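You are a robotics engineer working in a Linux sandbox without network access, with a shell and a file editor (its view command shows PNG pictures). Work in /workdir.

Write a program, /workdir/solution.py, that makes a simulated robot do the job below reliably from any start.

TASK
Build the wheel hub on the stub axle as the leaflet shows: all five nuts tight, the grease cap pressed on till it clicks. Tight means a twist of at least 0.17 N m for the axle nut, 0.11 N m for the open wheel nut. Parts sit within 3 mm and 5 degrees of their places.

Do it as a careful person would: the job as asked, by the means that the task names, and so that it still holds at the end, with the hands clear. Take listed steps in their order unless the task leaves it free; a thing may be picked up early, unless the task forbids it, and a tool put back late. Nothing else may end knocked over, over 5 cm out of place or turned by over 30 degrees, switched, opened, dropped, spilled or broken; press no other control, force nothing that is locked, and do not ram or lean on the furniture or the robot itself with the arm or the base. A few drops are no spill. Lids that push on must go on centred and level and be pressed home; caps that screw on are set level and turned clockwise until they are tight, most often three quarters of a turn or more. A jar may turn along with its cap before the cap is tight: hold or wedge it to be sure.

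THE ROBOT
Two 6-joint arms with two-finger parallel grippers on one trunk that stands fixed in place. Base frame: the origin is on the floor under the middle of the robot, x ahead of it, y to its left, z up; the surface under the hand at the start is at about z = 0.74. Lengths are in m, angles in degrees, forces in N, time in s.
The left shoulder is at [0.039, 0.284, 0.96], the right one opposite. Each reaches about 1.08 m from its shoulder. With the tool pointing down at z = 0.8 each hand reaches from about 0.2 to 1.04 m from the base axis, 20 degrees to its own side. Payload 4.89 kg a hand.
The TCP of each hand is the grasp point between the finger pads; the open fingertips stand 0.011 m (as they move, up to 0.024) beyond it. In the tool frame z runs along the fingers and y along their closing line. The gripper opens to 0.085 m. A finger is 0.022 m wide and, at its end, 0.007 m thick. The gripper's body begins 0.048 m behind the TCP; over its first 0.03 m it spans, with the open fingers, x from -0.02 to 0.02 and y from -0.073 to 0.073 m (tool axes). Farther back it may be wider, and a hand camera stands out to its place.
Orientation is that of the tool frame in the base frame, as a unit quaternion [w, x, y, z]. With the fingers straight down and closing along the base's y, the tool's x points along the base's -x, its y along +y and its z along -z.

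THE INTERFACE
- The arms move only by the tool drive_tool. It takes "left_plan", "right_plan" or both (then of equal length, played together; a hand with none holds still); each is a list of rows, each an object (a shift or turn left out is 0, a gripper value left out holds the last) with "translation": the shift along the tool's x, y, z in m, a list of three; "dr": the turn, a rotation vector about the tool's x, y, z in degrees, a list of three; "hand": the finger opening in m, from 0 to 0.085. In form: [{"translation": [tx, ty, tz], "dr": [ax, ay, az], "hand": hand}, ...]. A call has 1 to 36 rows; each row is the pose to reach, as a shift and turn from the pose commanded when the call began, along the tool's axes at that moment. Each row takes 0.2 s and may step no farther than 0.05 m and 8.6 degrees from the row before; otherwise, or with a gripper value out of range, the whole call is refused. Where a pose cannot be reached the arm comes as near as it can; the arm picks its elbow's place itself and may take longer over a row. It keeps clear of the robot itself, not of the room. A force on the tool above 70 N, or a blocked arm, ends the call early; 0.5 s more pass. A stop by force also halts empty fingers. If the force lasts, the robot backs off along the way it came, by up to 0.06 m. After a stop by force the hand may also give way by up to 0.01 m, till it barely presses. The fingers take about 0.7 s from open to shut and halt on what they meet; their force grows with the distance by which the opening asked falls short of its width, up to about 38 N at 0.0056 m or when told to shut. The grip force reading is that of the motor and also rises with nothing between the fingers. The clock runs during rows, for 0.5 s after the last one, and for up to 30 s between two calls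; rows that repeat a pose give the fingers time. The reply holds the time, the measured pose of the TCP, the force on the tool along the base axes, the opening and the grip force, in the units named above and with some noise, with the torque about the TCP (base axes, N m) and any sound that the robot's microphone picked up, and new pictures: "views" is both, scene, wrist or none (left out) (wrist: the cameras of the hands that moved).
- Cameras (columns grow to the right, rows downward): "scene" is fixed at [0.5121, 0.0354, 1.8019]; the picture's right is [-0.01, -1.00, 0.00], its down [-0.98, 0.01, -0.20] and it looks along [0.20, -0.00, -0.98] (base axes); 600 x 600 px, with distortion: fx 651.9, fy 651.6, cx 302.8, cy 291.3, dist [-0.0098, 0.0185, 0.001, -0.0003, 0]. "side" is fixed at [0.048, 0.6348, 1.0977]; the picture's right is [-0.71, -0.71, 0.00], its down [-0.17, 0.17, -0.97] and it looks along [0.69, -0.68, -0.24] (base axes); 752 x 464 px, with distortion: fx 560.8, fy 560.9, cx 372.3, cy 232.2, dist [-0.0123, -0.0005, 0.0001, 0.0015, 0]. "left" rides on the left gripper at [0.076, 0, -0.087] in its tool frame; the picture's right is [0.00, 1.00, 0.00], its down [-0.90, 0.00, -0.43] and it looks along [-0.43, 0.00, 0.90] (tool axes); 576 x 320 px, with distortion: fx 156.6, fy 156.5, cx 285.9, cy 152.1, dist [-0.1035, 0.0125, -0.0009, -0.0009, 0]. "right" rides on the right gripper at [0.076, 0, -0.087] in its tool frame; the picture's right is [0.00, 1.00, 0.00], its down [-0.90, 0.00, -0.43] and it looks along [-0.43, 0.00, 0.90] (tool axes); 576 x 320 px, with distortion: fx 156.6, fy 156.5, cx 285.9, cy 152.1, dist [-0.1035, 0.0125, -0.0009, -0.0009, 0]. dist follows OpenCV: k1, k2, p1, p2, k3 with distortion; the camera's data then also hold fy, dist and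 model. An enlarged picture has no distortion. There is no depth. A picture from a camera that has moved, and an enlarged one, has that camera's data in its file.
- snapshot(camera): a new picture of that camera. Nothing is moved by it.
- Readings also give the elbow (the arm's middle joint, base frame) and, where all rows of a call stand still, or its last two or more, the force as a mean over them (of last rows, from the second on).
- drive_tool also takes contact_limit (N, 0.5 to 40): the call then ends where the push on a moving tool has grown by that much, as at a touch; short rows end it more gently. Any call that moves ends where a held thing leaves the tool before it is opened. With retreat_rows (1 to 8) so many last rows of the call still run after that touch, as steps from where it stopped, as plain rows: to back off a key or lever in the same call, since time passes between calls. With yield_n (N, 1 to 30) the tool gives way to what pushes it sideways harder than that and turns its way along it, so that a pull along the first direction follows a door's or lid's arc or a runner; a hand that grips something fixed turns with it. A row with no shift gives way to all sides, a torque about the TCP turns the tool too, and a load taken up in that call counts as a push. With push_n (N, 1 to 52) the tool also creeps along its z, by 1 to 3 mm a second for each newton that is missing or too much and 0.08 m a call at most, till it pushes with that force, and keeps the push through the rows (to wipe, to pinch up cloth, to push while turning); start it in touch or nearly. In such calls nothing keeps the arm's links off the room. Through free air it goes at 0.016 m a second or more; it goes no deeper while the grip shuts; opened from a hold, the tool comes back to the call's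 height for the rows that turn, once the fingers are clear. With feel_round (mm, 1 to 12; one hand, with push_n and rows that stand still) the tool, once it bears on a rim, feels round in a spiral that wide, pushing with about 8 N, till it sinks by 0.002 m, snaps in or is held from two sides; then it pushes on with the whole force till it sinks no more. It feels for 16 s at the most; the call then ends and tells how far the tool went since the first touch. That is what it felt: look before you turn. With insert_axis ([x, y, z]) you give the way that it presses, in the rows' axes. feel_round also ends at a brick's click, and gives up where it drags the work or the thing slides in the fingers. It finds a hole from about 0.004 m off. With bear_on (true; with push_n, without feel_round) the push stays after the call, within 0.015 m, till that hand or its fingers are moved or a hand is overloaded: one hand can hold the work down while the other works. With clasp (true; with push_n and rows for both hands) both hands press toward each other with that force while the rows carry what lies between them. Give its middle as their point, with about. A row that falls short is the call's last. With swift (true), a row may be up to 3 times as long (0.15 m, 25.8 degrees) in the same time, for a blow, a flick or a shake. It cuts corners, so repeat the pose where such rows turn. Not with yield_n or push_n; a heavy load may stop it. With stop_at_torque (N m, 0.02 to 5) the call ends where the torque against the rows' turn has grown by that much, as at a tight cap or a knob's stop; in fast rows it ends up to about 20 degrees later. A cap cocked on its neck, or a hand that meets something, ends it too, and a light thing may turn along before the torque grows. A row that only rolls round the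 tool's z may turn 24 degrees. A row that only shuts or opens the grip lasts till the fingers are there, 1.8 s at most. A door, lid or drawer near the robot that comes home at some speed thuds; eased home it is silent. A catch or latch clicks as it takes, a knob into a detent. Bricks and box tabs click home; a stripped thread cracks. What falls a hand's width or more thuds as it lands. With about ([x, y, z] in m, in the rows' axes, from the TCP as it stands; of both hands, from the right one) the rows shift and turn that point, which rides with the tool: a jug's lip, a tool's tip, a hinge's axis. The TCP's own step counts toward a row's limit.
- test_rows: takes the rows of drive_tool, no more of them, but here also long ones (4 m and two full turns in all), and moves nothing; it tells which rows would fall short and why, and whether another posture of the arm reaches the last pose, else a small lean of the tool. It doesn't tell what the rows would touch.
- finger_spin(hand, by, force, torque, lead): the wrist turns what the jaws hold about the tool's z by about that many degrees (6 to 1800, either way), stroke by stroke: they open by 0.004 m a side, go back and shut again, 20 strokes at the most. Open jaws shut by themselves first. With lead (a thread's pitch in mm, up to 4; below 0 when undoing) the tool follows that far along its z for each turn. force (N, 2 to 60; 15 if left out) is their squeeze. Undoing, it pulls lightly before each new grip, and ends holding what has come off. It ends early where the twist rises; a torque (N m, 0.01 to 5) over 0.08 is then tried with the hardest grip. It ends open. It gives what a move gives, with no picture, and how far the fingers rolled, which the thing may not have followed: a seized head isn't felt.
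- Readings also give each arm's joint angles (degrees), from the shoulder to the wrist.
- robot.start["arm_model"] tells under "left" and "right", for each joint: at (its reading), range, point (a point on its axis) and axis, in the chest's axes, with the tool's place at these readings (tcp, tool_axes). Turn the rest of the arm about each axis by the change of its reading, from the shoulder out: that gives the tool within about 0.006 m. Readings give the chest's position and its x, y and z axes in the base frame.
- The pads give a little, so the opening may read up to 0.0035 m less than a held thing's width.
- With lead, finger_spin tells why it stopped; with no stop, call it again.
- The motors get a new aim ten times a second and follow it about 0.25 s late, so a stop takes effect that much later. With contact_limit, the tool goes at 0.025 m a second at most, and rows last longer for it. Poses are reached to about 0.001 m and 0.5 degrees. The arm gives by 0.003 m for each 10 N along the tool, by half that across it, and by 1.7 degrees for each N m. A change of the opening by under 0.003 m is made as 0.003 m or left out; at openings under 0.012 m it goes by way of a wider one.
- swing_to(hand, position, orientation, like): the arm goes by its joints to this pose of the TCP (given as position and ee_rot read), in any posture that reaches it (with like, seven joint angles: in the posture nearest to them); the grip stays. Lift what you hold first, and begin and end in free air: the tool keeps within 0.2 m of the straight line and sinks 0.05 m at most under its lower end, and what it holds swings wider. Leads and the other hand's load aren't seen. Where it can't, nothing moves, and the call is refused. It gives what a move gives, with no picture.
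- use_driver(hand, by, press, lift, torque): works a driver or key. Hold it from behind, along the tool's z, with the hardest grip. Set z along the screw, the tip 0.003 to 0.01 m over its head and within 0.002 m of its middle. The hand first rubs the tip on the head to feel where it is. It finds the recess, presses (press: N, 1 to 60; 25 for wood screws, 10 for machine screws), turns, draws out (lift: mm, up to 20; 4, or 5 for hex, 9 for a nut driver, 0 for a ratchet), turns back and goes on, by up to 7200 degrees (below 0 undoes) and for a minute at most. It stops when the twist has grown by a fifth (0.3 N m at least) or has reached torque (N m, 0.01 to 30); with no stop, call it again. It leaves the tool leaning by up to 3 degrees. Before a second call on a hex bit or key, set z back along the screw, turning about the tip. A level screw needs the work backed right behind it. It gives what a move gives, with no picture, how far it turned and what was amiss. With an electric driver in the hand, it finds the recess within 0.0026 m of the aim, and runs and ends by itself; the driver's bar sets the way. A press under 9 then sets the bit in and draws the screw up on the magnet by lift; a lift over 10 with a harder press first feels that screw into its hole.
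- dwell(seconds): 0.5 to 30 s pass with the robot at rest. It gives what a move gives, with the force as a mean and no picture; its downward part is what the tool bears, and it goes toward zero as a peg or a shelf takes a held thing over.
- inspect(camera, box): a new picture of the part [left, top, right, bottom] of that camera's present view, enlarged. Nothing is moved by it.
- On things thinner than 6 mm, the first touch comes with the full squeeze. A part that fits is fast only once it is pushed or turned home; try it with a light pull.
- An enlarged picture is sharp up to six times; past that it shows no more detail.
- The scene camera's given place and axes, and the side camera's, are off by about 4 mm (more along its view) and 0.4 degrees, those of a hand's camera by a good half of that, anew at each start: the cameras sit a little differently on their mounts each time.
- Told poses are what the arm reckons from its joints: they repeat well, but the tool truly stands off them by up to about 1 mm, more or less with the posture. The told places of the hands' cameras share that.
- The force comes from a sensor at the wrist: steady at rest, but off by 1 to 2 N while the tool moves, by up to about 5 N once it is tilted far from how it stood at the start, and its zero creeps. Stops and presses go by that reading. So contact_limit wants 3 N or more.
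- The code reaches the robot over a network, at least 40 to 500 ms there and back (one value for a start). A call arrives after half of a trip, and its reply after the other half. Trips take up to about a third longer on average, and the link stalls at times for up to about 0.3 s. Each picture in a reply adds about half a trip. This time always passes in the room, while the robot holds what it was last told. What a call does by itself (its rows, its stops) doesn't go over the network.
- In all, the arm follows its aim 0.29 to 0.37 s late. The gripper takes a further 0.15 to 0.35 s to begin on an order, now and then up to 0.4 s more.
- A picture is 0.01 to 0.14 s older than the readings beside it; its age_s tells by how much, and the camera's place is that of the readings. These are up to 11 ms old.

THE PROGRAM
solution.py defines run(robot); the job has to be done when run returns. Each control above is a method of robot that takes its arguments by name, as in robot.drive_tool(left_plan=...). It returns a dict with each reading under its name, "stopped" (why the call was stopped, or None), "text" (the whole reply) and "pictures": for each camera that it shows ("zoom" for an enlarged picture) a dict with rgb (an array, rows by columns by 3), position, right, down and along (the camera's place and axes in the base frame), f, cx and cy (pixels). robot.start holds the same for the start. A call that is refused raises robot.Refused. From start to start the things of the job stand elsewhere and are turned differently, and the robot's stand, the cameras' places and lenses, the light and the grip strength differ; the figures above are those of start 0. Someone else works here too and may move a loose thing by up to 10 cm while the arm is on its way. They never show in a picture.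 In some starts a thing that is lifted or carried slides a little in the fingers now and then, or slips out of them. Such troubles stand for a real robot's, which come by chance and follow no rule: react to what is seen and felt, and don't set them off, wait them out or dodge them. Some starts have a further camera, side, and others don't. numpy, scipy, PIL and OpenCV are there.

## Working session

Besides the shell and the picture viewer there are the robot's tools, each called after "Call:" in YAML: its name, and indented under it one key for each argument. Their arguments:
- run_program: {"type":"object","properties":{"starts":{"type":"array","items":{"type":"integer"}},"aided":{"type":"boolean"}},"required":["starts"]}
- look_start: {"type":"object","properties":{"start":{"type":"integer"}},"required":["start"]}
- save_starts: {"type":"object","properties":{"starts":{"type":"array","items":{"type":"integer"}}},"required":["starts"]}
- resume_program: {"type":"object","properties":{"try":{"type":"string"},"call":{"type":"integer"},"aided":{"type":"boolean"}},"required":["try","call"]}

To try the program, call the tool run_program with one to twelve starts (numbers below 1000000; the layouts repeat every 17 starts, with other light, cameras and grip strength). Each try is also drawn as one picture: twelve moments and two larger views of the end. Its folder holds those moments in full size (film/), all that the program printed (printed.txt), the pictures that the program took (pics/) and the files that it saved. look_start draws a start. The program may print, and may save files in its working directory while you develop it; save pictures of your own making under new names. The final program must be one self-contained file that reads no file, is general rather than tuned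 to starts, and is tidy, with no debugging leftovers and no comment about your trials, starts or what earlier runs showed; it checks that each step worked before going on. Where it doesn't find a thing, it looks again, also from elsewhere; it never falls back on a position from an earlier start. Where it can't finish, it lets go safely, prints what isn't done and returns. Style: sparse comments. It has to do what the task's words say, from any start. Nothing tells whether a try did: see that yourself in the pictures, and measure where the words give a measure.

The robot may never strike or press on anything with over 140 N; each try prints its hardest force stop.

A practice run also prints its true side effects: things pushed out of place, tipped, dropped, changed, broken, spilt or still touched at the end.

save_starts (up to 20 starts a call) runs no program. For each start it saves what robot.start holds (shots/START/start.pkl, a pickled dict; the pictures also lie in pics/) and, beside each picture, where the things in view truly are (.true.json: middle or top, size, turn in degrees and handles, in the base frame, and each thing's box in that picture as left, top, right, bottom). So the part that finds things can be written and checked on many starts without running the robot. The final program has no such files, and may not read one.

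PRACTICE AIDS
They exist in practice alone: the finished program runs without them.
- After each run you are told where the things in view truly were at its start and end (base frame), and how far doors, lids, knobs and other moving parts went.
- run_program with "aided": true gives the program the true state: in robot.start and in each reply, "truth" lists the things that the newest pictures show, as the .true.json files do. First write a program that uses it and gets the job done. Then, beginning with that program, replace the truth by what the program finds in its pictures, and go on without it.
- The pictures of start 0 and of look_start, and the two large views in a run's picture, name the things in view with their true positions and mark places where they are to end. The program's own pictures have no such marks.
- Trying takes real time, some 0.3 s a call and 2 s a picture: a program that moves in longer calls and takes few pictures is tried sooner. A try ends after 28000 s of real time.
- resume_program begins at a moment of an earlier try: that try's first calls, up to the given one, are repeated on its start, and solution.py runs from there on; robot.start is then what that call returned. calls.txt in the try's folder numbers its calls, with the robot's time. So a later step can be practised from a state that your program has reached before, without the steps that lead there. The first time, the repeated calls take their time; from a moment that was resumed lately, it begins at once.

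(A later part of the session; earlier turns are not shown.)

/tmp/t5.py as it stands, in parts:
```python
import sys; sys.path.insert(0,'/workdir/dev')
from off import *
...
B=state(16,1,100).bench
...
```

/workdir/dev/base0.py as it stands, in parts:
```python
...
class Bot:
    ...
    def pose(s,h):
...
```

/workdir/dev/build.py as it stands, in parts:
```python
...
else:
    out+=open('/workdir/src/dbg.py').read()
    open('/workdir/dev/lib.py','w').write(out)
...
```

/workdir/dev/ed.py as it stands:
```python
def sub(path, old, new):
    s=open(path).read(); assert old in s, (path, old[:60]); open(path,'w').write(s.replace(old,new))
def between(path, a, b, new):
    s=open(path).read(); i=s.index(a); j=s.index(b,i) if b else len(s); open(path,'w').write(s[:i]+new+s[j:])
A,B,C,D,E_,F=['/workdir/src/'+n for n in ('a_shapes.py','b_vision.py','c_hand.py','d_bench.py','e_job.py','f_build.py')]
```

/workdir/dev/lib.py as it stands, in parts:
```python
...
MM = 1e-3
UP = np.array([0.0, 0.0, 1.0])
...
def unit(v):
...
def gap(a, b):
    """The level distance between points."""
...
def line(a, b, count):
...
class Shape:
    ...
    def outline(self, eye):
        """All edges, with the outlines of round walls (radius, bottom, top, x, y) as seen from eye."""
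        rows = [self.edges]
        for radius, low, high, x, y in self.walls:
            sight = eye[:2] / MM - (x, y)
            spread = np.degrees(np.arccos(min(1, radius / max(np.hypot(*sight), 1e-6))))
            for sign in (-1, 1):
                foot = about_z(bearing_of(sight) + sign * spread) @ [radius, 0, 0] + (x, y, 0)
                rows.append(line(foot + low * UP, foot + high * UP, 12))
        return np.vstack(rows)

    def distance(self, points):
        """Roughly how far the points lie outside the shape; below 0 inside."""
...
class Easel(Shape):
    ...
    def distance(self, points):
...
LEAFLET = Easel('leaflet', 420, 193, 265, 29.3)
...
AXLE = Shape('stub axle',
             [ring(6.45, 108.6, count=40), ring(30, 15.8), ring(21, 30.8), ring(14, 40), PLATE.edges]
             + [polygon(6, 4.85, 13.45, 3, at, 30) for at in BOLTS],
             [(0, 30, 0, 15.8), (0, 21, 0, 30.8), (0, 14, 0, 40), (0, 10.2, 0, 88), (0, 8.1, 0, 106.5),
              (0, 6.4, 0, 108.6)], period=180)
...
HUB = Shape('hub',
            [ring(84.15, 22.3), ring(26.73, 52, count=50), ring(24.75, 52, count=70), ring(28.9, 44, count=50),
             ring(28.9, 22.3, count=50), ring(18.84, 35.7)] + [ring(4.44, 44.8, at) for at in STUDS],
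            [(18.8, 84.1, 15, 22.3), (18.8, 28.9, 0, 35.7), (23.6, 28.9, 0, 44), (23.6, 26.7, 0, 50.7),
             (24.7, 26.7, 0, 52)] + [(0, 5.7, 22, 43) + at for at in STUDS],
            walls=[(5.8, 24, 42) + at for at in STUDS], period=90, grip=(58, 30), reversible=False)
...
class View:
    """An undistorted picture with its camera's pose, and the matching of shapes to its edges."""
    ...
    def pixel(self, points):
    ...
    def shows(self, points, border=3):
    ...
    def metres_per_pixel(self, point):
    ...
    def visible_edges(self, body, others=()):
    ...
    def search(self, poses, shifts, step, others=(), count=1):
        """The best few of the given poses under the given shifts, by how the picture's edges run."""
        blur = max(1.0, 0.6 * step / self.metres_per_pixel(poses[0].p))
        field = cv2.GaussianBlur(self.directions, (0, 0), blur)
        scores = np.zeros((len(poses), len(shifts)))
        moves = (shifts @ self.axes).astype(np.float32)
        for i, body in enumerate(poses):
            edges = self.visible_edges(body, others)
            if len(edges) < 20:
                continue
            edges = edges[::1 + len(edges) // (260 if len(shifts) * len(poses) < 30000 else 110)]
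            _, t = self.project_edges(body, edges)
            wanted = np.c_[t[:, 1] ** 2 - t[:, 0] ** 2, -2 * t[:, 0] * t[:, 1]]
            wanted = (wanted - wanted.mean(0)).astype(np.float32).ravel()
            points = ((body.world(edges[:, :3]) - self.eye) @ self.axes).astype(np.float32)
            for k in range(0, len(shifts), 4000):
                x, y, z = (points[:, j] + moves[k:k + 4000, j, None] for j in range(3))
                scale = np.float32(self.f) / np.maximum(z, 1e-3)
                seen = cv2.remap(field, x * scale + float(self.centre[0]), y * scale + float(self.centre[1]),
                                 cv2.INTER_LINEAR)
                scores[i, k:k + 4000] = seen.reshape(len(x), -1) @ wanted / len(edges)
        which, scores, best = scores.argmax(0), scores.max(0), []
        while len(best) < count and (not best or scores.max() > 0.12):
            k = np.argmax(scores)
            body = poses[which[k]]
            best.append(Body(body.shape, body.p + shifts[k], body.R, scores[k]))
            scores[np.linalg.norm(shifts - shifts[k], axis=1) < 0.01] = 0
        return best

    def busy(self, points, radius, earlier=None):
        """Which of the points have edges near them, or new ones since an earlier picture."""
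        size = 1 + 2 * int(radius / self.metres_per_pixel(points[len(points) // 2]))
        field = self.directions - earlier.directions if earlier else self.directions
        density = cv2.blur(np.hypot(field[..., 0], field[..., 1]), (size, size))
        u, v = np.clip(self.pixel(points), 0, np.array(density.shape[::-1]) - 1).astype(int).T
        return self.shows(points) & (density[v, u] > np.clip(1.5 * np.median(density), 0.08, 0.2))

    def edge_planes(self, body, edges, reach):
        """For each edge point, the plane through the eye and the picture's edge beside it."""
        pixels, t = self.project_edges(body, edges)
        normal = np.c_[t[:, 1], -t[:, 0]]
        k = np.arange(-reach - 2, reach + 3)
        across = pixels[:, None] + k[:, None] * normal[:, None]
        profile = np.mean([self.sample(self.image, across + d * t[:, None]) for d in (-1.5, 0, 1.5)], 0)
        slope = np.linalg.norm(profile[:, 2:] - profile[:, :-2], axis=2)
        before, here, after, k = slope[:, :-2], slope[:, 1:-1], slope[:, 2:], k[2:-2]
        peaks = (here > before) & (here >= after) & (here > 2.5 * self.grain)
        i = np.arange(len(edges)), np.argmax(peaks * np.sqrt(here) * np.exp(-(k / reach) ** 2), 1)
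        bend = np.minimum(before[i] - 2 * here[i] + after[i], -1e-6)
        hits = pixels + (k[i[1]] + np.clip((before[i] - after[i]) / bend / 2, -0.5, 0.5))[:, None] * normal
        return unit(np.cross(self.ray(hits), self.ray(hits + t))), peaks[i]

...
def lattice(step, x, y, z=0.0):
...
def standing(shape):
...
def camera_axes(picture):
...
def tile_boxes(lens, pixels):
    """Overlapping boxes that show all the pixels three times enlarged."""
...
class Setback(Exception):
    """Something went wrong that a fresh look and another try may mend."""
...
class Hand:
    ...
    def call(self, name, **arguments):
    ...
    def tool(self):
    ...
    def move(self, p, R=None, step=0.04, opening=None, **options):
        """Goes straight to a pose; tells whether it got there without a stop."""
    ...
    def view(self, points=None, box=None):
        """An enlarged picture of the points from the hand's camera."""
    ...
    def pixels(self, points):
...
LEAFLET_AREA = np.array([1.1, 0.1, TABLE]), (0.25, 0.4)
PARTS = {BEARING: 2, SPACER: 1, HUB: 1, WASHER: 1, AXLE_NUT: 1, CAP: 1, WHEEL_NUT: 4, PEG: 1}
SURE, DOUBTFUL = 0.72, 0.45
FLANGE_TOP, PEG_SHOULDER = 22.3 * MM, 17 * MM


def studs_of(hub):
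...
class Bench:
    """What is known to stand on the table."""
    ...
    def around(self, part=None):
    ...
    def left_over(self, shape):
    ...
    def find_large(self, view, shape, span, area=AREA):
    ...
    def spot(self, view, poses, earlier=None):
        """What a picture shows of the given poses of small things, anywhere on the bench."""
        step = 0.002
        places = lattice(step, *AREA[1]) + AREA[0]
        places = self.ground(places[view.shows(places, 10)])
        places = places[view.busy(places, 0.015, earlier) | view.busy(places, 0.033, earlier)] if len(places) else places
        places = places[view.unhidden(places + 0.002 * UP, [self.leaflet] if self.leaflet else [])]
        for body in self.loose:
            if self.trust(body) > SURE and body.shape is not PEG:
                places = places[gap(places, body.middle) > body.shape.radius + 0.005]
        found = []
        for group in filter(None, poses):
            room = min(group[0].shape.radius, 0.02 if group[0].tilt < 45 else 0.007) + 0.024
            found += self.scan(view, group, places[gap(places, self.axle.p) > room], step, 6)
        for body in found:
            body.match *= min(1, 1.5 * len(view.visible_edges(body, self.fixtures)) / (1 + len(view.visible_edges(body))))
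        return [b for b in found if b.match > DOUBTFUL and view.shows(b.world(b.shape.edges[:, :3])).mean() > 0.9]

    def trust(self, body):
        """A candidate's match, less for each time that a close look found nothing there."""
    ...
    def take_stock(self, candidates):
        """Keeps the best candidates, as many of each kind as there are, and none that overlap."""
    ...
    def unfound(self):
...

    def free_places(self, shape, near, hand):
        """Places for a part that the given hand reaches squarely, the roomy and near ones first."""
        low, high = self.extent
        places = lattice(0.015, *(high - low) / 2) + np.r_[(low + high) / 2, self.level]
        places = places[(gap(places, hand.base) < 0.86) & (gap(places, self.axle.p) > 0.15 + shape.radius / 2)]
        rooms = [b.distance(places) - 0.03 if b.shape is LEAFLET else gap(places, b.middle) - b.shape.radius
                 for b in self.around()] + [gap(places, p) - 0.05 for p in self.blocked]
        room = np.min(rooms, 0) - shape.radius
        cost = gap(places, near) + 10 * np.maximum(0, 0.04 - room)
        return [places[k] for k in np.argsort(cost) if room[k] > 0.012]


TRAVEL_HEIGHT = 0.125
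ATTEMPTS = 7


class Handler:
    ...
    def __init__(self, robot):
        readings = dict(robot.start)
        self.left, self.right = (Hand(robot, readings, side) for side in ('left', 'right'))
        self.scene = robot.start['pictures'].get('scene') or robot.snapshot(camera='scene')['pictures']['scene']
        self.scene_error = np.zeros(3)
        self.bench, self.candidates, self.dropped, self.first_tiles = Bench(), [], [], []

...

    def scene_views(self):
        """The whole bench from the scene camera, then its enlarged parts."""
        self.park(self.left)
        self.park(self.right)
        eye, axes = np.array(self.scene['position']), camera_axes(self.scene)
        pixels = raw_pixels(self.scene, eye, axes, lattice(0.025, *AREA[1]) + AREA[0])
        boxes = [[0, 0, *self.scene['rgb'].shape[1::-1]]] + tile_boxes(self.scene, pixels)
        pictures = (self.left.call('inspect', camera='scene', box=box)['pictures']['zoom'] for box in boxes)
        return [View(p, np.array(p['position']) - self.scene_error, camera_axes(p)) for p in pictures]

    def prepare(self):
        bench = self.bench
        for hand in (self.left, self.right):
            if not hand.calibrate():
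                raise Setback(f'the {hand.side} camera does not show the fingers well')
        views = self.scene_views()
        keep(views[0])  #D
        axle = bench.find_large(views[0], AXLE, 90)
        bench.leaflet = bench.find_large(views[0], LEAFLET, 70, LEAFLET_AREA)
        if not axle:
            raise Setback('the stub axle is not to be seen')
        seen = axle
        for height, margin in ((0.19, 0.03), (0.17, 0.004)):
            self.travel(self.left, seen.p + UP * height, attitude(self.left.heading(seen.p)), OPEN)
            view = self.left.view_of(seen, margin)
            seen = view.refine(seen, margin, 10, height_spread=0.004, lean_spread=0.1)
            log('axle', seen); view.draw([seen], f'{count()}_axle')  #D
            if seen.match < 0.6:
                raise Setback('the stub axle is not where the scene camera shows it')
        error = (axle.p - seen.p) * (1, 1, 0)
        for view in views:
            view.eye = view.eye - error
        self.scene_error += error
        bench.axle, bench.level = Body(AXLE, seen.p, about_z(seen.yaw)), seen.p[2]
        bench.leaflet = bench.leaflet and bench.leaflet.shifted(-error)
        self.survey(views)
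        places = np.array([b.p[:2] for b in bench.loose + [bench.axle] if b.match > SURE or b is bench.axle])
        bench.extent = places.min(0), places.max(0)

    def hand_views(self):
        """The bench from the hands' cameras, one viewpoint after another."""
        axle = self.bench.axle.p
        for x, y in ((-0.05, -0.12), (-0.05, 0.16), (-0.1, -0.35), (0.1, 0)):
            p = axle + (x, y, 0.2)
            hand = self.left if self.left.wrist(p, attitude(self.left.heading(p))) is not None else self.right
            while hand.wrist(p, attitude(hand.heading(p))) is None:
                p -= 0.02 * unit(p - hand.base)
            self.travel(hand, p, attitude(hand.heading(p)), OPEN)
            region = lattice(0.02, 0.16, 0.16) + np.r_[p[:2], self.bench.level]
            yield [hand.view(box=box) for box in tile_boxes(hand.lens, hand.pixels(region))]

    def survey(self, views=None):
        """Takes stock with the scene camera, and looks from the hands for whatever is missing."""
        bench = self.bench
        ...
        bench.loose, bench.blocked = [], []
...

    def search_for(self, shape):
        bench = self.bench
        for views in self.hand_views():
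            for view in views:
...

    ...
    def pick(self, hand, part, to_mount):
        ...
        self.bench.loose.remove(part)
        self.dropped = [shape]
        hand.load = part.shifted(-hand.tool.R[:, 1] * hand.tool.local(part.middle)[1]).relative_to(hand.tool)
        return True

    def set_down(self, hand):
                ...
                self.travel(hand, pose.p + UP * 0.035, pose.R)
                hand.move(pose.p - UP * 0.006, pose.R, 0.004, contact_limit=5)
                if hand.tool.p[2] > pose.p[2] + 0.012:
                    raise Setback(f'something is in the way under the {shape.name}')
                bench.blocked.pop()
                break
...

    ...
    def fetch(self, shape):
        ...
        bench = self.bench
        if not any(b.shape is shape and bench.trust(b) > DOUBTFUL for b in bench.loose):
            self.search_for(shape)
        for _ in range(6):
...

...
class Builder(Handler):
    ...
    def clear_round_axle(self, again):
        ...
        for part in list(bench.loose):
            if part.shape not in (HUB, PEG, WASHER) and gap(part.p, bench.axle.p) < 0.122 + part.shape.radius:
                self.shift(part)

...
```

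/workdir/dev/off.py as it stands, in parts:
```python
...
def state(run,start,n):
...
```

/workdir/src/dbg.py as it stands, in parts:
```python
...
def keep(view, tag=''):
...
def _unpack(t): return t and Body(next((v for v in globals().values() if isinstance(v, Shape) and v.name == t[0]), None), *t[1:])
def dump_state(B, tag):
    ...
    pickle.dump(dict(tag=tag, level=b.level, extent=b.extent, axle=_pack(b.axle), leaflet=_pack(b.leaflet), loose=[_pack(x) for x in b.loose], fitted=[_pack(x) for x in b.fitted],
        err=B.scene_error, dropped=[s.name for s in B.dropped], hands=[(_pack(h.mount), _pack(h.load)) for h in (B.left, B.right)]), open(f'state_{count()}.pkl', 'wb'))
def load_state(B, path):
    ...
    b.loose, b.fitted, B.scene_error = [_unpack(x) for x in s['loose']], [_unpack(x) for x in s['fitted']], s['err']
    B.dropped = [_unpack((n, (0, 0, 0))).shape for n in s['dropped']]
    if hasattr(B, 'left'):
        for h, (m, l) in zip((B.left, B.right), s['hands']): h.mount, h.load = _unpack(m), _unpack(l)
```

```bash
cd /workdir; rm -rf src_old4; cp -r src src_old4; cat > /tmp/e1.py <<'EOF'
import sys; sys.path.insert(0,'/workdir/dev')
from ed import *
between(B,"    def busy(self, points","    def edge_planes",'''    def busy(self, points, radius, earlier=None):
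        """Which of the points have edges near them, or new ones since an earlier picture."""
        size = 1 + 2 * int(radius / self.metres_per_pixel(points[len(points) // 2]))
        edges = np.linalg.norm(self.directions, axis=2)
        if earlier:
            edges = np.float32((edges > 0.6) & (np.linalg.norm(self.directions - earlier.directions, axis=2) > 0.6))
        density = cv2.blur(edges, (size, size))
        least = 1.4 * MM / radius if earlier else np.clip(1.5 * np.median(density), 0.08, 0.2)
        u, v = np.clip(self.pixel(points), 0, np.array(density.shape[::-1]) - 1).astype(int).T
        return self.shows(points) & (density[v, u] > least)

''')
sub(D,'''        """What a picture shows of the given poses of small things, anywhere on the bench."""''','''        """What a picture shows of the given poses of small things; where it has changed, a fainter likeness will do."""''')
sub(D,'''(1 + len(view.visible_edges(body))))
''','''(1 + len(view.visible_edges(body))))
            if earlier:
                body.match = max(body.match, 0.3 + body.match / 2)
''')
between(D,"    def free_places(",None,'''    def free_places(self, shape, near, hand):
        """Places for a part that the given hand reaches squarely, the roomy and near ones first."""
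        low, high = self.extent
        places = lattice(0.015, *(high - low) / 2) + np.r_[(low + high) / 2, self.level]
        places = places[(gap(places, hand.base) < 0.87) & (gap(places, self.axle.p) > ASIDE + shape.radius + 0.003)]
        rooms = [b.distance(places) - 0.03 if b.shape is LEAFLET else gap(places, b.middle) - b.shape.radius
                 for b in self.around()] + [gap(places, p) - 0.05 for p in self.blocked]
        room = np.min(rooms + [gap(places, self.axle.p) - 0.11], 0) - shape.radius
        cost = gap(places, near) + 10 * np.maximum(0, 0.04 - room)
        return [places[k] for k in np.argsort(cost) if room[k] > 0.012]
''')
sub(D,"FLANGE_TOP, PEG_SHOULDER = 22.3 * MM, 17 * MM\n","FLANGE_TOP, PEG_SHOULDER = 22.3 * MM, 17 * MM\nASIDE = 0.122\n")
sub(F,"< 0.122 + part.shape.radius","< ASIDE + part.shape.radius")
sub(E_,"ATTEMPTS = 7","ATTEMPTS = 10")
sub(E_,"self.bench, self.candidates, self.dropped, self.first_tiles = Bench(), [], [], []","self.bench, self.candidates, self.first_tiles = Bench(), [], []")
sub(E_,"        self.dropped = [shape]\n","")
sub(E_,"def scene_views(self):","def scene_pictures(self):")
sub(E_,'''        pictures = (self.left.call('inspect', camera='scene', box=box)['pictures']['zoom'] for box in boxes)
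        return [View(p, np.array(p['position']) - self.scene_error, camera_axes(p)) for p in pictures]
''','''        return [self.left.call('inspect', camera='scene', box=box)['pictures']['zoom'] for box in boxes]

    def scene_view(self, picture):
        return View(picture, np.array(picture['position']) - self.scene_error, camera_axes(picture))
''')
sub(E_,'''        views = self.scene_views()
        keep(views[0])  #D
        axle = bench.find_large(views[0], AXLE, 90)
        bench.leaflet = bench.find_large(views[0], LEAFLET, 70, LEAFLET_AREA)
''','''        pictures = self.scene_pictures()
        whole = self.scene_view(pictures[0])
        keep(whole)  #D
        axle, bench.leaflet = bench.find_large(whole, AXLE, 90), bench.find_large(whole, LEAFLET, 70, LEAFLET_AREA)
''')
sub(E_,'''        for view in views:
            view.eye = view.eye - error
''','')
between(E_,"        self.survey(views)","    def hand_views",'''        self.survey(pictures)
        places = np.array([b.p[:2] for b in bench.loose if b.match > SURE] + list(bench.axle.p[:2] + WORKPLACE))
        bench.extent = places.min(0), places.max(0)

''')
sub(E_,"TRAVEL_HEIGHT = 0.125\n","TRAVEL_HEIGHT = 0.125\nWORKPLACE = np.array([(-0.15, -0.3), (0, 0.3)])\n")
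sub(E_,"yield [hand.view(box=box) for box in tile_boxes(hand.lens, hand.pixels(region))]","yield (hand.view(box=box) for box in tile_boxes(hand.lens, hand.pixels(region)))")
between(E_,"    def survey(","    def search_for",'''    def survey(self, pictures=None):
        """Takes stock with the scene camera; what stands nowhere is sought on its side where something is new."""
        bench = self.bench
        whole, *tiles = pictures or self.scene_pictures()
        for k, p in enumerate([whole] + tiles): keep(self.scene_view(p), f's{k}')  #D
        bench.loose, bench.blocked = [], []
        hub = bench.find_large(self.scene_view(whole), HUB, 90) if bench.left_over(HUB) else None
        poses = [standing(shape) for shape in PARTS if shape is not HUB and bench.left_over(shape)]
        found = [b for tile in tiles for b in bench.spot(self.scene_view(tile), poses)] + ([hub] if hub else [])
        bench.take_stock(found)
        poses = [fallen(shape) for shape in bench.unfound() for fallen in (lying, upside_down)]
        if any(poses):
            for tile, earlier in zip(tiles, self.first_tiles):
                found += bench.spot(self.scene_view(tile), poses, self.scene_view(earlier))
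            bench.take_stock(found)
        self.candidates, self.first_tiles = found, self.first_tiles or tiles

''')
sub(E_,'''    def search_for(self, shape):
''','''    def search_for(self, shape):
        """Looks from the hands for a part that the scene camera misses."""
''')
sub(E_,'''        if not any(b.shape is shape and bench.trust(b) > DOUBTFUL for b in bench.loose):
''','''        needed = SURE if sum(b.shape is shape for b in bench.phantoms) % 3 == 2 else DOUBTFUL
        if not any(b.shape is shape and bench.trust(b) > needed for b in bench.loose):
''')
sub(E_,'''                hand.move(pose.p - UP * 0.006, pose.R, 0.004, contact_limit=5)
                if hand.tool.p[2] > pose.p[2] + 0.012:
                    raise Setback(f'something is in the way under the {shape.name}')
''','''                if hand.move(pose.p - UP * 0.012, pose.R, 0.004, contact_limit=5) or hand.tool.p[2] > pose.p[2] + 0.012:
                    raise Setback(f'the {shape.name} does not come to rest on the table')
''')
s=open('/workdir/src/dbg.py').read()
s=s.replace(" dropped=[s.name for s in B.dropped],","").replace("    B.dropped = [_unpack((n, (0, 0, 0))).shape for n in s['dropped']]\n","")
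open('/workdir/src/dbg.py','w').write(s)
EOF
python3 /tmp/e1.py && python3 dev/build.py && python3 /tmp/t5.py; grep -h "contact_limit': 5" runs/016_start[0-5]/log.txt | grep -v CONTACT | head
```

```text
w_0106s8.pkl <spacer [779.4 -55.1 752.8] yaw 140.0 lean [-57.9 -68.9] m 0.45> <spacer [779.2 -54.9 752.6] yaw -38.5 lean [56.3 70.2] m 0.41> [([772.0, -46.0], 0.5), ([767.0, -42.0], 0.46), ([785.0, -62.0], 0.46)]
```

View /tmp/a.png

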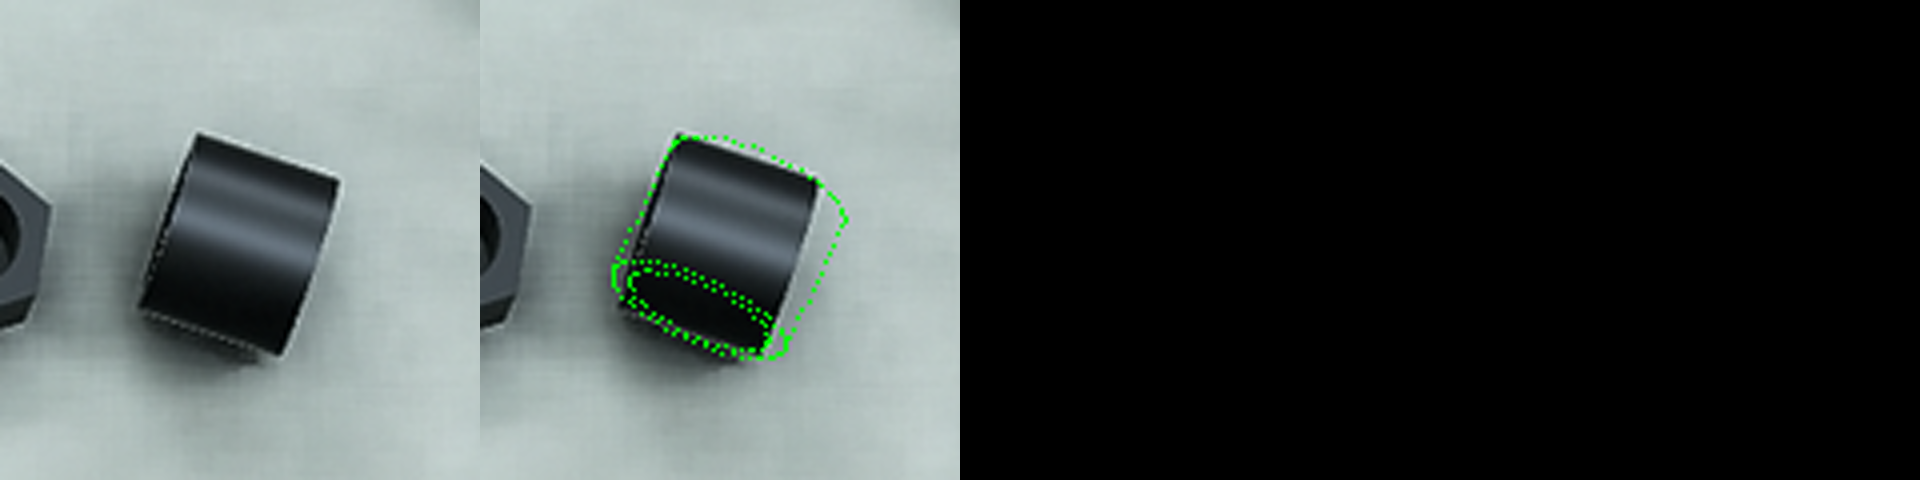

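```bash
cd /workdir; cat > /tmp/e2.py <<'EOF'
import sys; sys.path.insert(0,'/workdir/dev')
from ed import *
sub(B,'''            wanted = (wanted - wanted.mean(0)).astype(np.float32).ravel()
''','''            wanted = np.float32((wanted - wanted.mean(0)) / max(0.6, np.sqrt(wanted.var(0).sum()))).ravel()
''')
sub(A,"rows.append(line(foot + low * UP, foot + high * UP, 12))","rows.append(line(foot + low * UP, foot + high * UP, 30 if side_on else 12))")
sub(A,"        rows = [self.edges]\n","        rows, side_on = [self.edges], abs(unit(eye)[2]) < 0.4\n")
EOF
python3 /tmp/e2.py && python3 dev/build.py && python3 /tmp/t5.py; cat dev/topp.py; cat dev/scan3.py
```

```text
w_0106s8.pkl <spacer [766.5 -56.5 752.8] yaw 60.0 lean [-77.9  45. ] m 0.65> <spacer [766.1 -56.1 751.9] yaw 58.1 lean [-76.9  46.7] m 0.81> [([769.0, -44.0], 0.77), ([775.0, -52.0], 0.5), ([783.0, -54.0], 0.55), ([772.0, -32.0], 0.56), ([792.0, -33.0], 0.47)]
import sys,time,os; sys.path.insert(0,'/workdir/dev')
from util import *
import lib
from lib import *
os.chdir('/tmp')
lib.log=print
fs=sorted(glob.glob('/workdir/runs/014_start0/view_*s0.pkl'))
n=[f for f in fs if int(f.split('view_')[1][:4])>545][0][:-5]
vs=[load_view(f,lib) for f in sorted(glob.glob(n+'*.pkl'))]
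old=[load_view(f,lib) for f in sorted(glob.glob(fs[0][:-5]+'*.pkl'))]
B=Bench(); B.level=.7395; B.axle=Body(AXLE,[.7209,.099,.7395]); B.leaflet=Body(LEAFLET,[1.07,.021,.7397],about_z(17.1))
B.fitted=[Body(HUB,B.axle.p+UP*.04,about_z(-3)),Body(CAP,B.axle.p+UP*.084)]
B.loose=[Body(PEG,[.674,-.215,.7395],about_z(-24),1.0)]
for sh in (WHEEL_NUT,AXLE_NUT):
    t=time.time()
    c=[b for v,o in zip(vs[1:],old[1:]) for b in B.spot(v,[toppled(sh)],o if 'o' in sys.argv else None)]
    print(sh.name, f'{time.time()-t:.0f}s', [(np.round(b.middle[:2]*1000).tolist(), round(b.match,2)) for b in sorted(c,key=lambda b:-b.match)[:8]])
import sys,time,os; sys.path.insert(0,'/workdir/dev')
from util import *
import lib
from lib import *
os.chdir('/tmp')
NAMES = {'bearing':'sealed bearing','spacer':'spacer tube','hub':'wheel hub','washer':'thrust washer','axle nut':'axle nut','grease cap':'grease cap','wheel nut':'open wheel nut','peg':'washer peg','leaflet':'leaflet'}
mode=sys.argv[1]
for s in map(int,sys.argv[2:]):
    T=pickle.load(open(f'/workdir/runs/012_start{s}/truth.pkl','rb'))
    vs=[load_view(f,lib) for f in sorted(glob.glob(f'/workdir/runs/012_start{s}/view_*.pkl'))[2:]]
    w=vs[0]; t0=time.time(); B=Bench()
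    def err(b):
        c=[gap(t['centre'],b.middle) for t in T if t['name']==NAMES.get(b.shape.name)]
        return round(min(c)*1000) if c else None
    B.axle=B.find_large(w,AXLE,90); B.leaflet=B.find_large(w,LEAFLET,70,(np.array([1.1,0.1,TABLE]),(0.25,0.4))); hub=B.find_large(w,HUB,90)
    t1=time.time()
    c=[]
    for v in vs[1:]:
        if (v.tool is None)!=('s' in mode): continue
        c+=B.spot(v,[standing(sh) for sh in PARTS if sh is not HUB]+([toppled(sh) for sh in PARTS if sh not in (HUB,PEG)] if 't' in mode else []))
    B.take_stock(c+[hub]); k=[b for b in B.loose if b.shape is not HUB]; rest=[b for b in c if all(gap(b.middle,t["centre"])>0.03 for t in T)]
    good=[b for b in k if err(b)<22 and b.tilt<20]; bad=[b for b in k if b not in good]+rest
    print(s,f'{t1-t0:.0f}+{time.time()-t1:.0f}s',[round(b.match,2) for b in (B.axle,B.leaflet,hub)],len(good),' '.join(f'{b.shape.name[:6]}:{b.match:.2f}' for b in good[-4:]),'| FALSE',len(bad),' '.join(f'{b.shape.name[:6]}{"T" if b.tilt>20 else ""}:{b.match:.2f}@{gap(b.p,B.axle.p):.2f}' for b in sorted(bad,key=lambda b:-b.match)[:4]),flush=True)
```

```bash
cd /workdir; cat > dev/surv.py <<'EOF'
import sys; sys.path.insert(0,'/workdir/dev')
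from off import *
import resource
lib.keep=lambda *a:None
out=[]
lib.log=lambda *a: out.append(' '.join(map(str,a)))
def pics(n):
    fs=sorted(glob.glob(n+'*.pkl'),key=lambda f:int(f[len(n):-4])); R=[]
    for f in fs:
        s=pickle.load(open(f,'rb'))
        R.append(dict(rgb=cv2.imdecode(s['rgb'],1),f=s['f'],cx=s['cx'],cy=s['cy'],position=s['eye'],right=s['axes'][:,0],down=s['axes'][:,1],along=s['axes'][:,2]))
    return R
for a in sys.argv[1:]:
    run,start,*which=map(int,a.split(':'))
    fs=[f[:-5] for f in sorted(glob.glob(f'/workdir/runs/{run:03d}_start{start}/view_*s0.pkl'))]
    first=pics(fs[0])
    for k,n in enumerate(fs):
        num=int(n.split('view_')[1][:4])
        if which and not (k==0 if which[0]==0 else which[0]<num<which[0]+60): continue
        B=state(run,start,num+1); B.scene_error=np.zeros(3); B.first_tiles=first[1:] if k else []
        if not B.bench.axle: B=state(run,start,num+12); B.scene_error=np.zeros(3); B.first_tiles=[]
        t=time.time(); out.clear(); B.survey(pics(n))
        print(run,start,num,f'{time.time()-t:.0f}s',resource.getrusage(0).ru_maxrss//1024,'MB',[l for l in out if 'stock' in l][-1],flush=True)
EOF
python3 dev/surv.py 16:1:100 15:33:294 14:0:545 15:40:341 15:29:0 15:30:0 15:31:0 & python3 dev/surv.py 15:32:0 15:33:0 15:34:0 15:35:0 15:36:0 15:37:0 15:38:0 15:39:0 15:40:0 > /tmp/o2; wait; cat /tmp/o2
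```

```text
16 1 106 40s 185 MB stock hub(865,427,739 0.82) peg(725,-263,739 1.00) washer(729,-270,747 0.96) grease cap(659,40,739 0.90) wheel nut(808,-118,739 0.97) wheel nut(682,-55,739 0.96) wheel nut(884,-119,739 0.95) axle nut(781,-7,739 0.92) bearing(716,-120,739 0.88) wheel nut(682,195,739 0.92) bearing(915,9,739 0.80) spacer(769,-44,739 T 0.77)
16 1 125 36s 185 MB stock hub(865,427,739 0.82) peg(725,-263,739 1.00) grease cap(659,40,739 0.91) washer(729,-270,747 0.96) wheel nut(808,-118,739 0.97) wheel nut(682,-55,739 0.96) wheel nut(884,-119,739 0.95) axle nut(781,-7,739 0.92) bearing(716,-120,739 0.88) wheel nut(682,195,739 0.92) bearing(915,9,739 0.80) spacer(769,-44,739 T 0.74)
16 1 144 40s 185 MB stock hub(865,427,739 0.82) peg(725,-263,739 1.00) grease cap(659,40,739 0.91) washer(729,-270,747 0.96) wheel nut(808,-118,739 0.97) wheel nut(682,-55,739 0.96) wheel nut(884,-119,739 0.95) axle nut(781,-7,739 0.92) bearing(716,-120,739 0.87) wheel nut(682,195,739 0.92) bearing(915,9,739 0.80) spacer(769,-44,739 T 0.73)
15 33 313 19s 199 MB stock peg(757,-197,739 1.00) wheel nut(906,-89,739 0.94) wheel nut(988,8,739 0.92) wheel nut(717,-296,739 T 0.82)
15 32 21 34s 240 MB stock peg(651,-259,739 1.00) hub(669,228,739 0.78) washer(654,-260,747 1.00) grease cap(886,-156,739 0.92) spacer(726,-337,739 0.98) wheel nut(552,-351,739 0.95) wheel nut(795,-269,739 0.94) wheel nut(620,-330,739 0.94) wheel nut(768,-160,739 0.93) axle nut(536,-116,739 0.88) bearing(630,-82,739 0.83) bearing(737,-95,739 0.76)
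15 33 25 41s 240 MB stock peg(757,-197,739 1.00) hub(901,393,739 0.80) washer(760,-198,747 1.00) spacer(751,206,739 0.98) grease cap(864,-244,739 0.92) wheel nut(732,-281,739 0.96) wheel nut(701,-25,739 0.92) wheel nut(988,8,739 0.92) wheel nut(906,-89,739 0.92) bearing(703,138,739 0.85) axle nut(810,-39,739 0.83) bearing(1000,-71,739 0.74)
15 34 25 36s 240 MB stock peg(675,-214,738 1.00) hub(660,340,738 0.81) washer(678,-216,746 1.00) grease cap(855,-3,738 0.88) wheel nut(773,-179,738 0.96) spacer(641,-58,738 0.92) wheel nut(731,-76,738 0.93) wheel nut(792,192,738 0.92) axle nut(763,-20,738 0.91) wheel nut(651,6,738 0.91) bearing(645,-130,738 0.77) bearing(553,-159,738 0.76)
15 35 21 30s 240 MB stock hub(865,426,739 0.85) peg(721,-260,739 1.00) grease cap(657,40,739 0.93) spacer(737,166,739 0.99) axle nut(779,-6,739 0.95) wheel nut(825,275,739 0.96) wheel nut(805,-116,739 0.96) wheel nut(681,195,739 0.95) washer(726,-266,747 0.91) wheel nut(880,-119,739 0.93) bearing(912,9,739 0.83) bearing(713,-118,739 0.82)
15 36 21 20s 240 MB stock hub(820,407,740 0.82) peg(715,-91,740 1.00) wheel nut(840,-156,740 0.98) washer(720,-93,748 0.94) wheel nut(939,-188,740 0.96) spacer(617,143,740 0.94) axle nut(922,99,740 0.93) wheel nut(693,248,740 0.94) wheel nut(730,-211,740 0.93) bearing(698,0,740 0.86) grease cap(850,-39,740 0.83) bearing(930,180,740 0.77)
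15 37 25 21s 240 MB stock hub(725,459,739 0.82) peg(715,-182,739 1.00) grease cap(780,53,739 0.95) spacer(694,94,739 0.99) wheel nut(746,-108,739 0.95) wheel nut(553,-162,739 0.95) wheel nut(849,-50,739 0.93) washer(719,-190,747 0.90) axle nut(584,-80,739 0.91) wheel nut(583,222,739 0.91) bearing(843,189,739 0.83) bearing(600,21,739 0.83)
15 38 25 23s 267 MB stock hub(642,376,739 0.86) peg(568,-293,739 1.00) washer(566,-295,747 1.00) spacer(700,-315,739 0.99) wheel nut(697,-55,739 0.98) wheel nut(953,-223,739 0.92) wheel nut(853,-204,739 0.92) axle nut(763,-297,739 0.89) wheel nut(773,-9,739 0.90) bearing(784,-137,739 0.84) grease cap(565,-37,739 0.82) bearing(786,72,739 0.81)
15 39 21 21s 267 MB stock hub(800,366,739 0.84) peg(590,-138,739 1.00) washer(591,-141,747 1.00) grease cap(895,-195,739 0.92) wheel nut(928,-86,739 0.97) wheel nut(771,-301,739 0.94) wheel nut(723,-3,739 0.93) wheel nut(595,-61,739 0.91) bearing(815,13,739 0.85) axle nut(924,9,739 0.85) bearing(585,213,739 0.77) spacer(576,38,739 0.75)
15 40 25 21s 267 MB stock hub(728,318,738 0.83) peg(674,-173,738 1.00) washer(675,-176,746 1.00) grease cap(919,-103,738 0.94) axle nut(846,-28,738 0.97) wheel nut(920,9,738 0.96) wheel nut(879,37,738 0.95) wheel nut(985,39,738 0.95) spacer(936,233,738 0.92) wheel nut(700,153,738 0.93) bearing(784,-71,738 0.86) bearing(667,13,738 0.82)Traceback (most recent call last):
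  File "/workdir/dev/surv.py", line 20, in <module>
    B=state(run,start,num+1); B.scene_error=np.zeros(3); B.first_tiles=first[1:] if k else []
  File "/workdir/dev/off.py", line 18, in state
    load_state(B,[f for f in fs if int(f[-8:-4])<=n][-1]); return B
                 ~~~~~~~~~~~~~~~~~~~~~~~~~~~~~~~~~~~^^^^
IndexError: list index out of range
```

```bash
cd /workdir; python3 dev/surv.py 15:40:341 15:29:0 & python3 dev/surv.py 15:30:0 15:31:0 16:1:0 > /tmp/o2; wait; cat /tmp/o2; grep -n "SETBACK\|=====" runs/015_start40/log.txt | head -20; sed -n 355,366p runs/015_start40/calls.txt; ls runs/015_start40/state*
```

```text
15 40 361 29s 181 MB stock peg(674,-173,738 1.00) wheel nut(920,9,738 0.95) wheel nut(985,39,738 0.95) wheel nut(661,147,738 0.92) wheel nut(750,-5,738 0.92) grease cap(655,-47,738 T 0.68)
15 29 21 32s 197 MB stock hub(833,396,739 0.85) peg(767,-81,739 1.00) spacer(611,294,739 0.99) grease cap(795,-225,739 0.92) washer(773,-85,747 0.96) wheel nut(846,83,739 0.97) wheel nut(681,38,739 0.96) wheel nut(622,100,739 0.96) wheel nut(903,-121,739 0.95) axle nut(684,-58,739 0.91) bearing(915,240,739 0.83) bearing(775,5,739 0.75)
15 30 21 32s 226 MB stock hub(603,153,739 0.83) peg(568,-151,739 1.00) washer(572,-154,747 0.99) grease cap(720,-302,739 0.92) spacer(835,131,739 0.97) wheel nut(685,-163,739 0.97) wheel nut(851,-139,739 0.96) wheel nut(639,-19,739 0.94) axle nut(760,13,739 0.91) wheel nut(862,55,739 0.92) bearing(567,-29,739 0.82) bearing(887,-41,739 0.77)
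15 31 25 35s 226 MB stock hub(850,458,740 0.84) peg(654,-177,740 1.00) washer(656,-180,748 1.00) wheel nut(678,228,740 0.98) grease cap(717,28,740 0.89) spacer(899,191,740 0.95) wheel nut(899,-251,740 0.95) wheel nut(850,-64,740 0.92) wheel nut(702,-106,740 0.92) axle nut(744,-245,740 0.90) bearing(786,-143,740 0.83) bearing(896,44,740 0.78)
16 1 22 17s 226 MB stock hub(865,427,739 0.82) peg(725,-263,739 1.00) spacer(738,166,739 0.99) grease cap(659,40,739 0.91) washer(729,-270,747 0.96) wheel nut(808,-118,739 0.97) wheel nut(884,-119,739 0.96) wheel nut(825,275,739 0.95) axle nut(781,-7,739 0.92) bearing(716,-120,739 0.88) wheel nut(682,195,739 0.92) bearing(915,9,739 0.80)
1:    ===== finding the parts
14:    ===== inner bearing
35:    ===== spacer
70:    ===== making room for the hub
98:    ===== hub
179:    SETBACK no hub is at hand
236:    ===== outer bearing
256:    ===== washer
282:    ===== axle nut
349:    ===== grease cap
363:    SETBACK the hand met something on its way down
365:    SETBACK the grease cap slipped out of the fingers
399:    SETBACK the grease cap jams on its way down
442:    SETBACK the grease cap jams on its way down
480:    SETBACK the grease cap jams on its way down
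518:    SETBACK the grease cap jams on its way down
561:    SETBACK the grease cap jams on its way down
355 837.2 s inspect
356 837.4 s inspect
357 837.7 s inspect
358 837.9 s inspect
359 838.1 s inspect
360 838.4 s inspect
361 838.7 s inspect
362 857.8 s drive_tool
363 857.9 s inspect
364 860.4 s drive_tool
365 864.0 s drive_tool
366 864.1 s inspect
runs/015_start40/state_0000.pkl
runs/015_start40/state_0025.pkl
runs/015_start40/state_0043.pkl
runs/015_start40/state_0074.pkl
runs/015_start40/state_0099.pkl
runs/015_start40/state_0163.pkl
runs/015_start40/state_0227.pkl
runs/015_start40/state_0244.pkl
runs/015_start40/state_0266.pkl
runs/015_start40/state_0328.pkl
runs/015_start40/state_0340.pkl
runs/015_start40/state_0341.pkl
runs/015_start40/state_0383.pkl
runs/015_start40/state_0433.pkl
runs/015_start40/state_0479.pkl
runs/015_start40/state_0525.pkl
runs/015_start40/state_0575.pkl
```

```bash
cd /workdir; sed -n 349,398p runs/015_start40/log.txt | cut -c1-220; sed -n 338,346p runs/015_start40/calls.txt; ls dev; cat dev/x_res* 2>/dev/null | head -30
```

```text
    ===== grease cap
    grip <tool [ 917.3 -103.1  761.7] yaw -170.0 lean [ 1.6 -8.9] m 0.00> room 16.0
[329] 797.0 L drive_ n3   [820.1 151.6 890. ] yaw -60.3 [0.3 0.1] F [-0.6  0.4 -0.4] T [-0.05 -0.06 -0.01] w 37.2 g 0.1 
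[330] 801.4 L drive_ n18 h85  [319.8 549.  998.5] yaw 0.0 [ 0.  -0.2] F [0.3 0.8 0.3] T [-0.11  0.06 -0.01] w 85.3 g 0.1 
[331] 806.1 R drive_ n20 h73  [ 915.9 -100.7  890.9] yaw 10.4 [ 1.8 -8.7] F [ 0.5 -0.7 -0.3] T [ 0.11  0.09 -0.01] w 72.7 g 0.1 
[332] 810.0 R drive_ n15  {'contact_limit': 8} [ 917.5 -103.6  823.6] yaw 9.8 [ 1.7 -8.8] F [ 0.7 -0.2 -0.1] T [ 0.03  0.11 -0.01] w 72.7 g 0.1 
    look <grease cap [ 918.6 -102.8  738.3] yaw -2.1 lean [0. 0.] m 0.93> -> <grease cap [ 919.2 -100.7  740. ] yaw 0.1 lean [ 0.  -0.1] m 0.87> [0.87, 0.48, 0.6]
[334] 811.9 R drive_ n2 h73  [ 917.2 -101.4  825.6] yaw 9.8 [ 1.7 -8.8] F [ 0.7 -0.6 -0.1] T [ 0.1   0.1  -0.01] w 72.7 g 0.0 
[335] 815.5 R drive_ n14  {'contact_limit': 8} [ 917.8 -101.   763.8] yaw 9.8 [ 1.7 -8.8] F [ 1.2 -1.   0.3] T [0.16 0.2  0.02] w 72.7 g 0.1 
[336] 817.6 R drive_ n1 h0  [ 917.9 -101.3  764. ] yaw 9.8 [ 1.6 -9. ] F [ 0.8 -0.9  0.2] T [0.1  0.17 0.01] w 60.0 g 40.9 
[337] 818.6 R drive_ n1   [ 917.9 -101.3  764. ] yaw 9.8 [ 1.6 -9. ] F [ 0.8 -1.   0.1] T [0.15 0.12 0.01] w 60.0 g 40.7 
[338] 821.3 R drive_ n10   [ 917.7 -100.5  888.7] yaw 9.8 [ 1.5 -9. ] F [ 0.3 -0.7 -0.5] T [ 0.1   0.06 -0.03] w 60.0 g 41.2 
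[339] 823.3 R drive_ n6   [719.5 -78.3 888.8] yaw 19.9 [ 2.8 -8.6] F [ 0.6 -0.6  0.1] T [ 0.08  0.1  -0.02] w 60.0 g 41.4 
[340] 826.1 R drive_ n20  {'contact_limit': 8} [719.5 -78.2 833.2] yaw 20.2 [ 2.8 -8.6] F [ 0.8 -0.5 -0.1] T [0.08 0.12 0.  ] w 48.8 g 0.1 heard: thud | stopped in row 12 (right hand): the held thing left the tool
    SETBACK the hand met something on its way down
[341] 827.3 R drive_ n2   [719.5 -78.2 833. ] yaw 20.1 [ 3.2 -8.3] F [ 0.8 -0.5  0. ] T [0.08 0.14 0.  ] w 0.0 g 31.4 
    SETBACK the grease cap slipped out of the fingers
[342] 828.6 R drive_ n1 h30  [719.6 -78.2 833. ] yaw 20.1 [ 3.2 -8.3] F [ 0.8 -0.4 -0. ] T [ 0.06  0.14 -0.01] w 30.0 g 0.0 
[343] 830.4 R drive_ n5   [719.8 -78.2 889. ] yaw 20.1 [ 3.2 -8.3] F [ 0.3 -0.9 -0.4] T [ 0.12  0.07 -0.02] w 30.0 g 0.1 
[344] 834.5 R drive_ n17 h85  [ 319.8 -549.4  999.7] yaw 0.2 [0.2 0. ] F [ 0.9 -0.6  0. ] T [ 0.11  0.16 -0.03] w 85.3 g 0.1 
    stock peg(674,-173,738 1.00) wheel nut(920,9,738 0.95) wheel nut(985,39,738 0.95) wheel nut(661,147,738 0.92) wheel nut(750,-5,738 0.92) grease cap(656,-47,738 0.66)
    stock peg(674,-173,738 1.00) wheel nut(920,9,738 0.95) wheel nut(985,39,738 0.95) wheel nut(661,147,738 0.92) wheel nut(750,-5,738 0.92) grease cap(656,-47,738 0.66)
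[362] 857.8 L drive_ n18 h85  [820.5 149.4 902.7] yaw -10.3 [ 0.2 -0.4] F [-0.2  0.6  0.4] T [-0.07 -0.03 -0.01] w 85.3 g 0.1 
    spindle <grease cap [822.1 149.3 819.9] yaw 0.2 lean [0.4 0. ] m 0.24> off [ 1.67 -0.3  -2.38]
    grip <tool [655.6 -47.3 769.1] yaw 150.0 lean [ 0. -0.] m 0.00> room 16.2
[364] 860.4 L drive_ n8 h73  [655.3 -47.2 886.9] yaw -30.1 [-0.  -0.1] F [-0.5  0.7  0.1] T [-0.09 -0.07  0.  ] w 73.2 g 0.0 
[365] 864.0 L drive_ n14  {'contact_limit': 8} [655.5 -47.3 824.2] yaw -30.0 [-0.  -0.1] F [-0.3  0.6  0.8] T [-0.05 -0.04 -0.01] w 73.2 g 0.0 
    look <grease cap [655.6 -47.3 738.3] yaw -7.3 lean [-0. -0.] m 0.66> -> <grease cap [658.2 -46.6 739.1] yaw 0.0 lean [-0.   0.1] m 0.75> [0.75, 0.22, 0.35]
[367] 865.8 L drive_ n2 h73  [658.3 -46.5 825. ] yaw -30.0 [-0.  -0.1] F [-0.7  0.2  0.3] T [-0.01 -0.1  -0.01] w 73.2 g 0.1 
[368] 869.1 L drive_ n13  {'contact_limit': 8} [658.2 -46.5 769.6] yaw -30.0 [-0.  -0.1] F [-0.4  0.5  0.7] T [-0.07 -0.02  0.  ] w 73.2 g 0.0 
[369] 871.3 L drive_ n1 h0  [658.2 -46.5 769.9] yaw -30.0 [-0.  -0.1] F [-0.3  0.6  0.8] T [-0.1  -0.03  0.  ] w 59.2 g 41.5 
[370] 872.2 L drive_ n1   [658.2 -46.5 769.9] yaw -30.0 [-0.  -0.1] F [-0.3  0.7  0.8] T [-0.1  -0.02  0.01] w 59.2 g 41.4 
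[371] 875.0 L drive_ n10   [658.1 -46.5 893.8] yaw -30.0 [-0.  -0.1] F [-0.2  0.3 -0.8] T [-0.02 -0.01 -0.03] w 59.2 g 41.2 
[372] 877.3 L drive_ n8   [820.4 149.9 893.2] yaw -10.6 [ 0.2 -0.5] F [-0.8  0.1 -0.4] T [-0.01 -0.12 -0.01] w 58.7 g 40.4 
    load <grease cap [ 0.1 -0.  30.8] yaw 149.9 lean [0.1 0.2] m 0.75> -> <grease cap [ 0.3  0.  29. ] yaw 149.9 lean [0.1 0.2] m 0.71>
    load <grease cap [ 0.1 -0.  30.8] yaw 149.9 lean [0.1 0.2] m 0.75> -> <grease cap [ 0.3  0.  29. ] yaw 149.9 lean [0.1 0.2] m 0.71>
[374] 879.1 L drive_ n3  {'contact_limit': 8} [820.8 148.9 883.6] yaw -10.7 [ 0. -0.] F [-0.1  0.7  0.2] T [-0.1   0.01 -0.02] w 58.7 g 40.2 
[375] 880.4 L drive_ n3  {'contact_limit': 8} [820.7 148.9 879.5] yaw -10.7 [ 0. -0.] F [-0.4  0.4  0.2] T [-0.05 -0.04 -0.01] w 58.7 g 41.1 
[376] 882.1 L drive_ n18  {'contact_limit': 6} [821.  149.1 877.1] yaw -10.7 [ 0. -0.] F [-0.5  0.5  0.6] T [-0.1  -0.08 -0.01] w 58.7 g 40.4 stopped in row 5 (left hand): CONTACT
    lowered <grease cap [820.7 149.2 848.1] yaw 19.4 lean [-0.1  0.3] m 0.71> off [ 0.39 -0.39] lowest 109.7
[377] 899.4 L drive_ n3  {'push_n': 10, 'feel_round': 3} [821.7 152.1 877.1] yaw -11.3 [-0.2  0. ] F [-0.4  0.3  7.8] T [-0.07  0.04  0.01] w 58.7 g 40.8 the left tool went since the first touch: [0.0008, 0.0031, 0.0]
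[378] 900.8 L drive_ n16  {'contact_limit': 6} [821.4 152.2 877.1] yaw -10.7 [-0.  -0.3] F [0.  0.4 0.4] T [-0.09 -0.07  0.  ] w 58.7 g 40.3 stopped in row 4 (left hand): CONTACT
    lowered <grease cap [821.3 152.3 848.1] yaw 19.4 lean [-0.1 -0.1] m 0.71> off [0.87 2.7 ] lowest 109.8
[379] 918.1 L drive_ n3  {'push_n': 10, 'feel_round': 3} [822.3 155.5 877. ] yaw -11.0 [ 0. -0.] F [-0.3  0.3  7.6] T [-0.11 -0.04 -0.05] w 58.7 g 40.3 the left tool went since the first touch: [0.0002, 0.0031, 0.0]
[380] 919.5 L drive_ n16  {'contact_limit': 6} [822.4 155.6 877. ] yaw -10.6 [ 0. -0.] F [-0.5  0.3  1. ] T [-0.04 -0.1  -0.02] w 58.7 g 40.6 stopped in row 3 (left hand): CONTACT
    lowered <grease cap [822.1 155.7 848. ] yaw 19.6 lean [-0.1  0.3] m 0.71> off [1.79 6.11] lowest 109.6
[381] 936.8 L drive_ n3  {'push_n': 10, 'feel_round': 3} [821.6 158.9 877. ] yaw -11.0 [-0.2 -0.1] F [-0.4  0.1  7.7] T [ 0.01  0.   -0.01] w 58.7 g 40.8 the left tool went since the first touch: [-0.0005, 0.003, 0.0]
[382] 938.1 L drive_ n16  {'contact_limit': 6} [822.1 159.4 877. ] yaw -10.7 [-0.1 -0.2] F [-0.5 -0.2  0.9] T [-0.05  0.02 -0.01] w 58.7 g 40.5 stopped in row 3 (left hand): CONTACT
    lowered <grease cap [821.9 159.4 848. ] yaw 19.4 lean [-0.2  0. ] m 0.71> off [1.54 9.88] lowest 109.7
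[383] 955.5 L drive_ n3  {'push_n': 10, 'feel_round': 3} [822.4 162.9 877. ] yaw -11.3 [-0.  -0.1] F [-0.5  0.3  7.6] T [-0.13  0.   -0.06] w 58.7 g 40.5 the left tool went since the first touch: [0.0001, 0.0034, 0.0]
338 821.3 s drive_tool
339 823.3 s drive_tool
340 826.1 s drive_tool
341 827.3 s drive_tool
342 828.6 s drive_tool
343 830.4 s drive_tool
344 834.5 s drive_tool
345 834.7 s inspect
346 834.9 s inspect
base0.py
build.py
cal.py
dims.py
dm.py
ed.py
fing.py
lay.py
lf.py
lf2.py
lg.sh
lib.py
mont.py
off.py
scan.py
scan2.py
scan3.py
surv.py
topp.py
util.py
vis0.py
x1.py
x2.py
x3.py
x3c.py
x4.py
x5.py
x6.py
x_drop.py
xc.py
```

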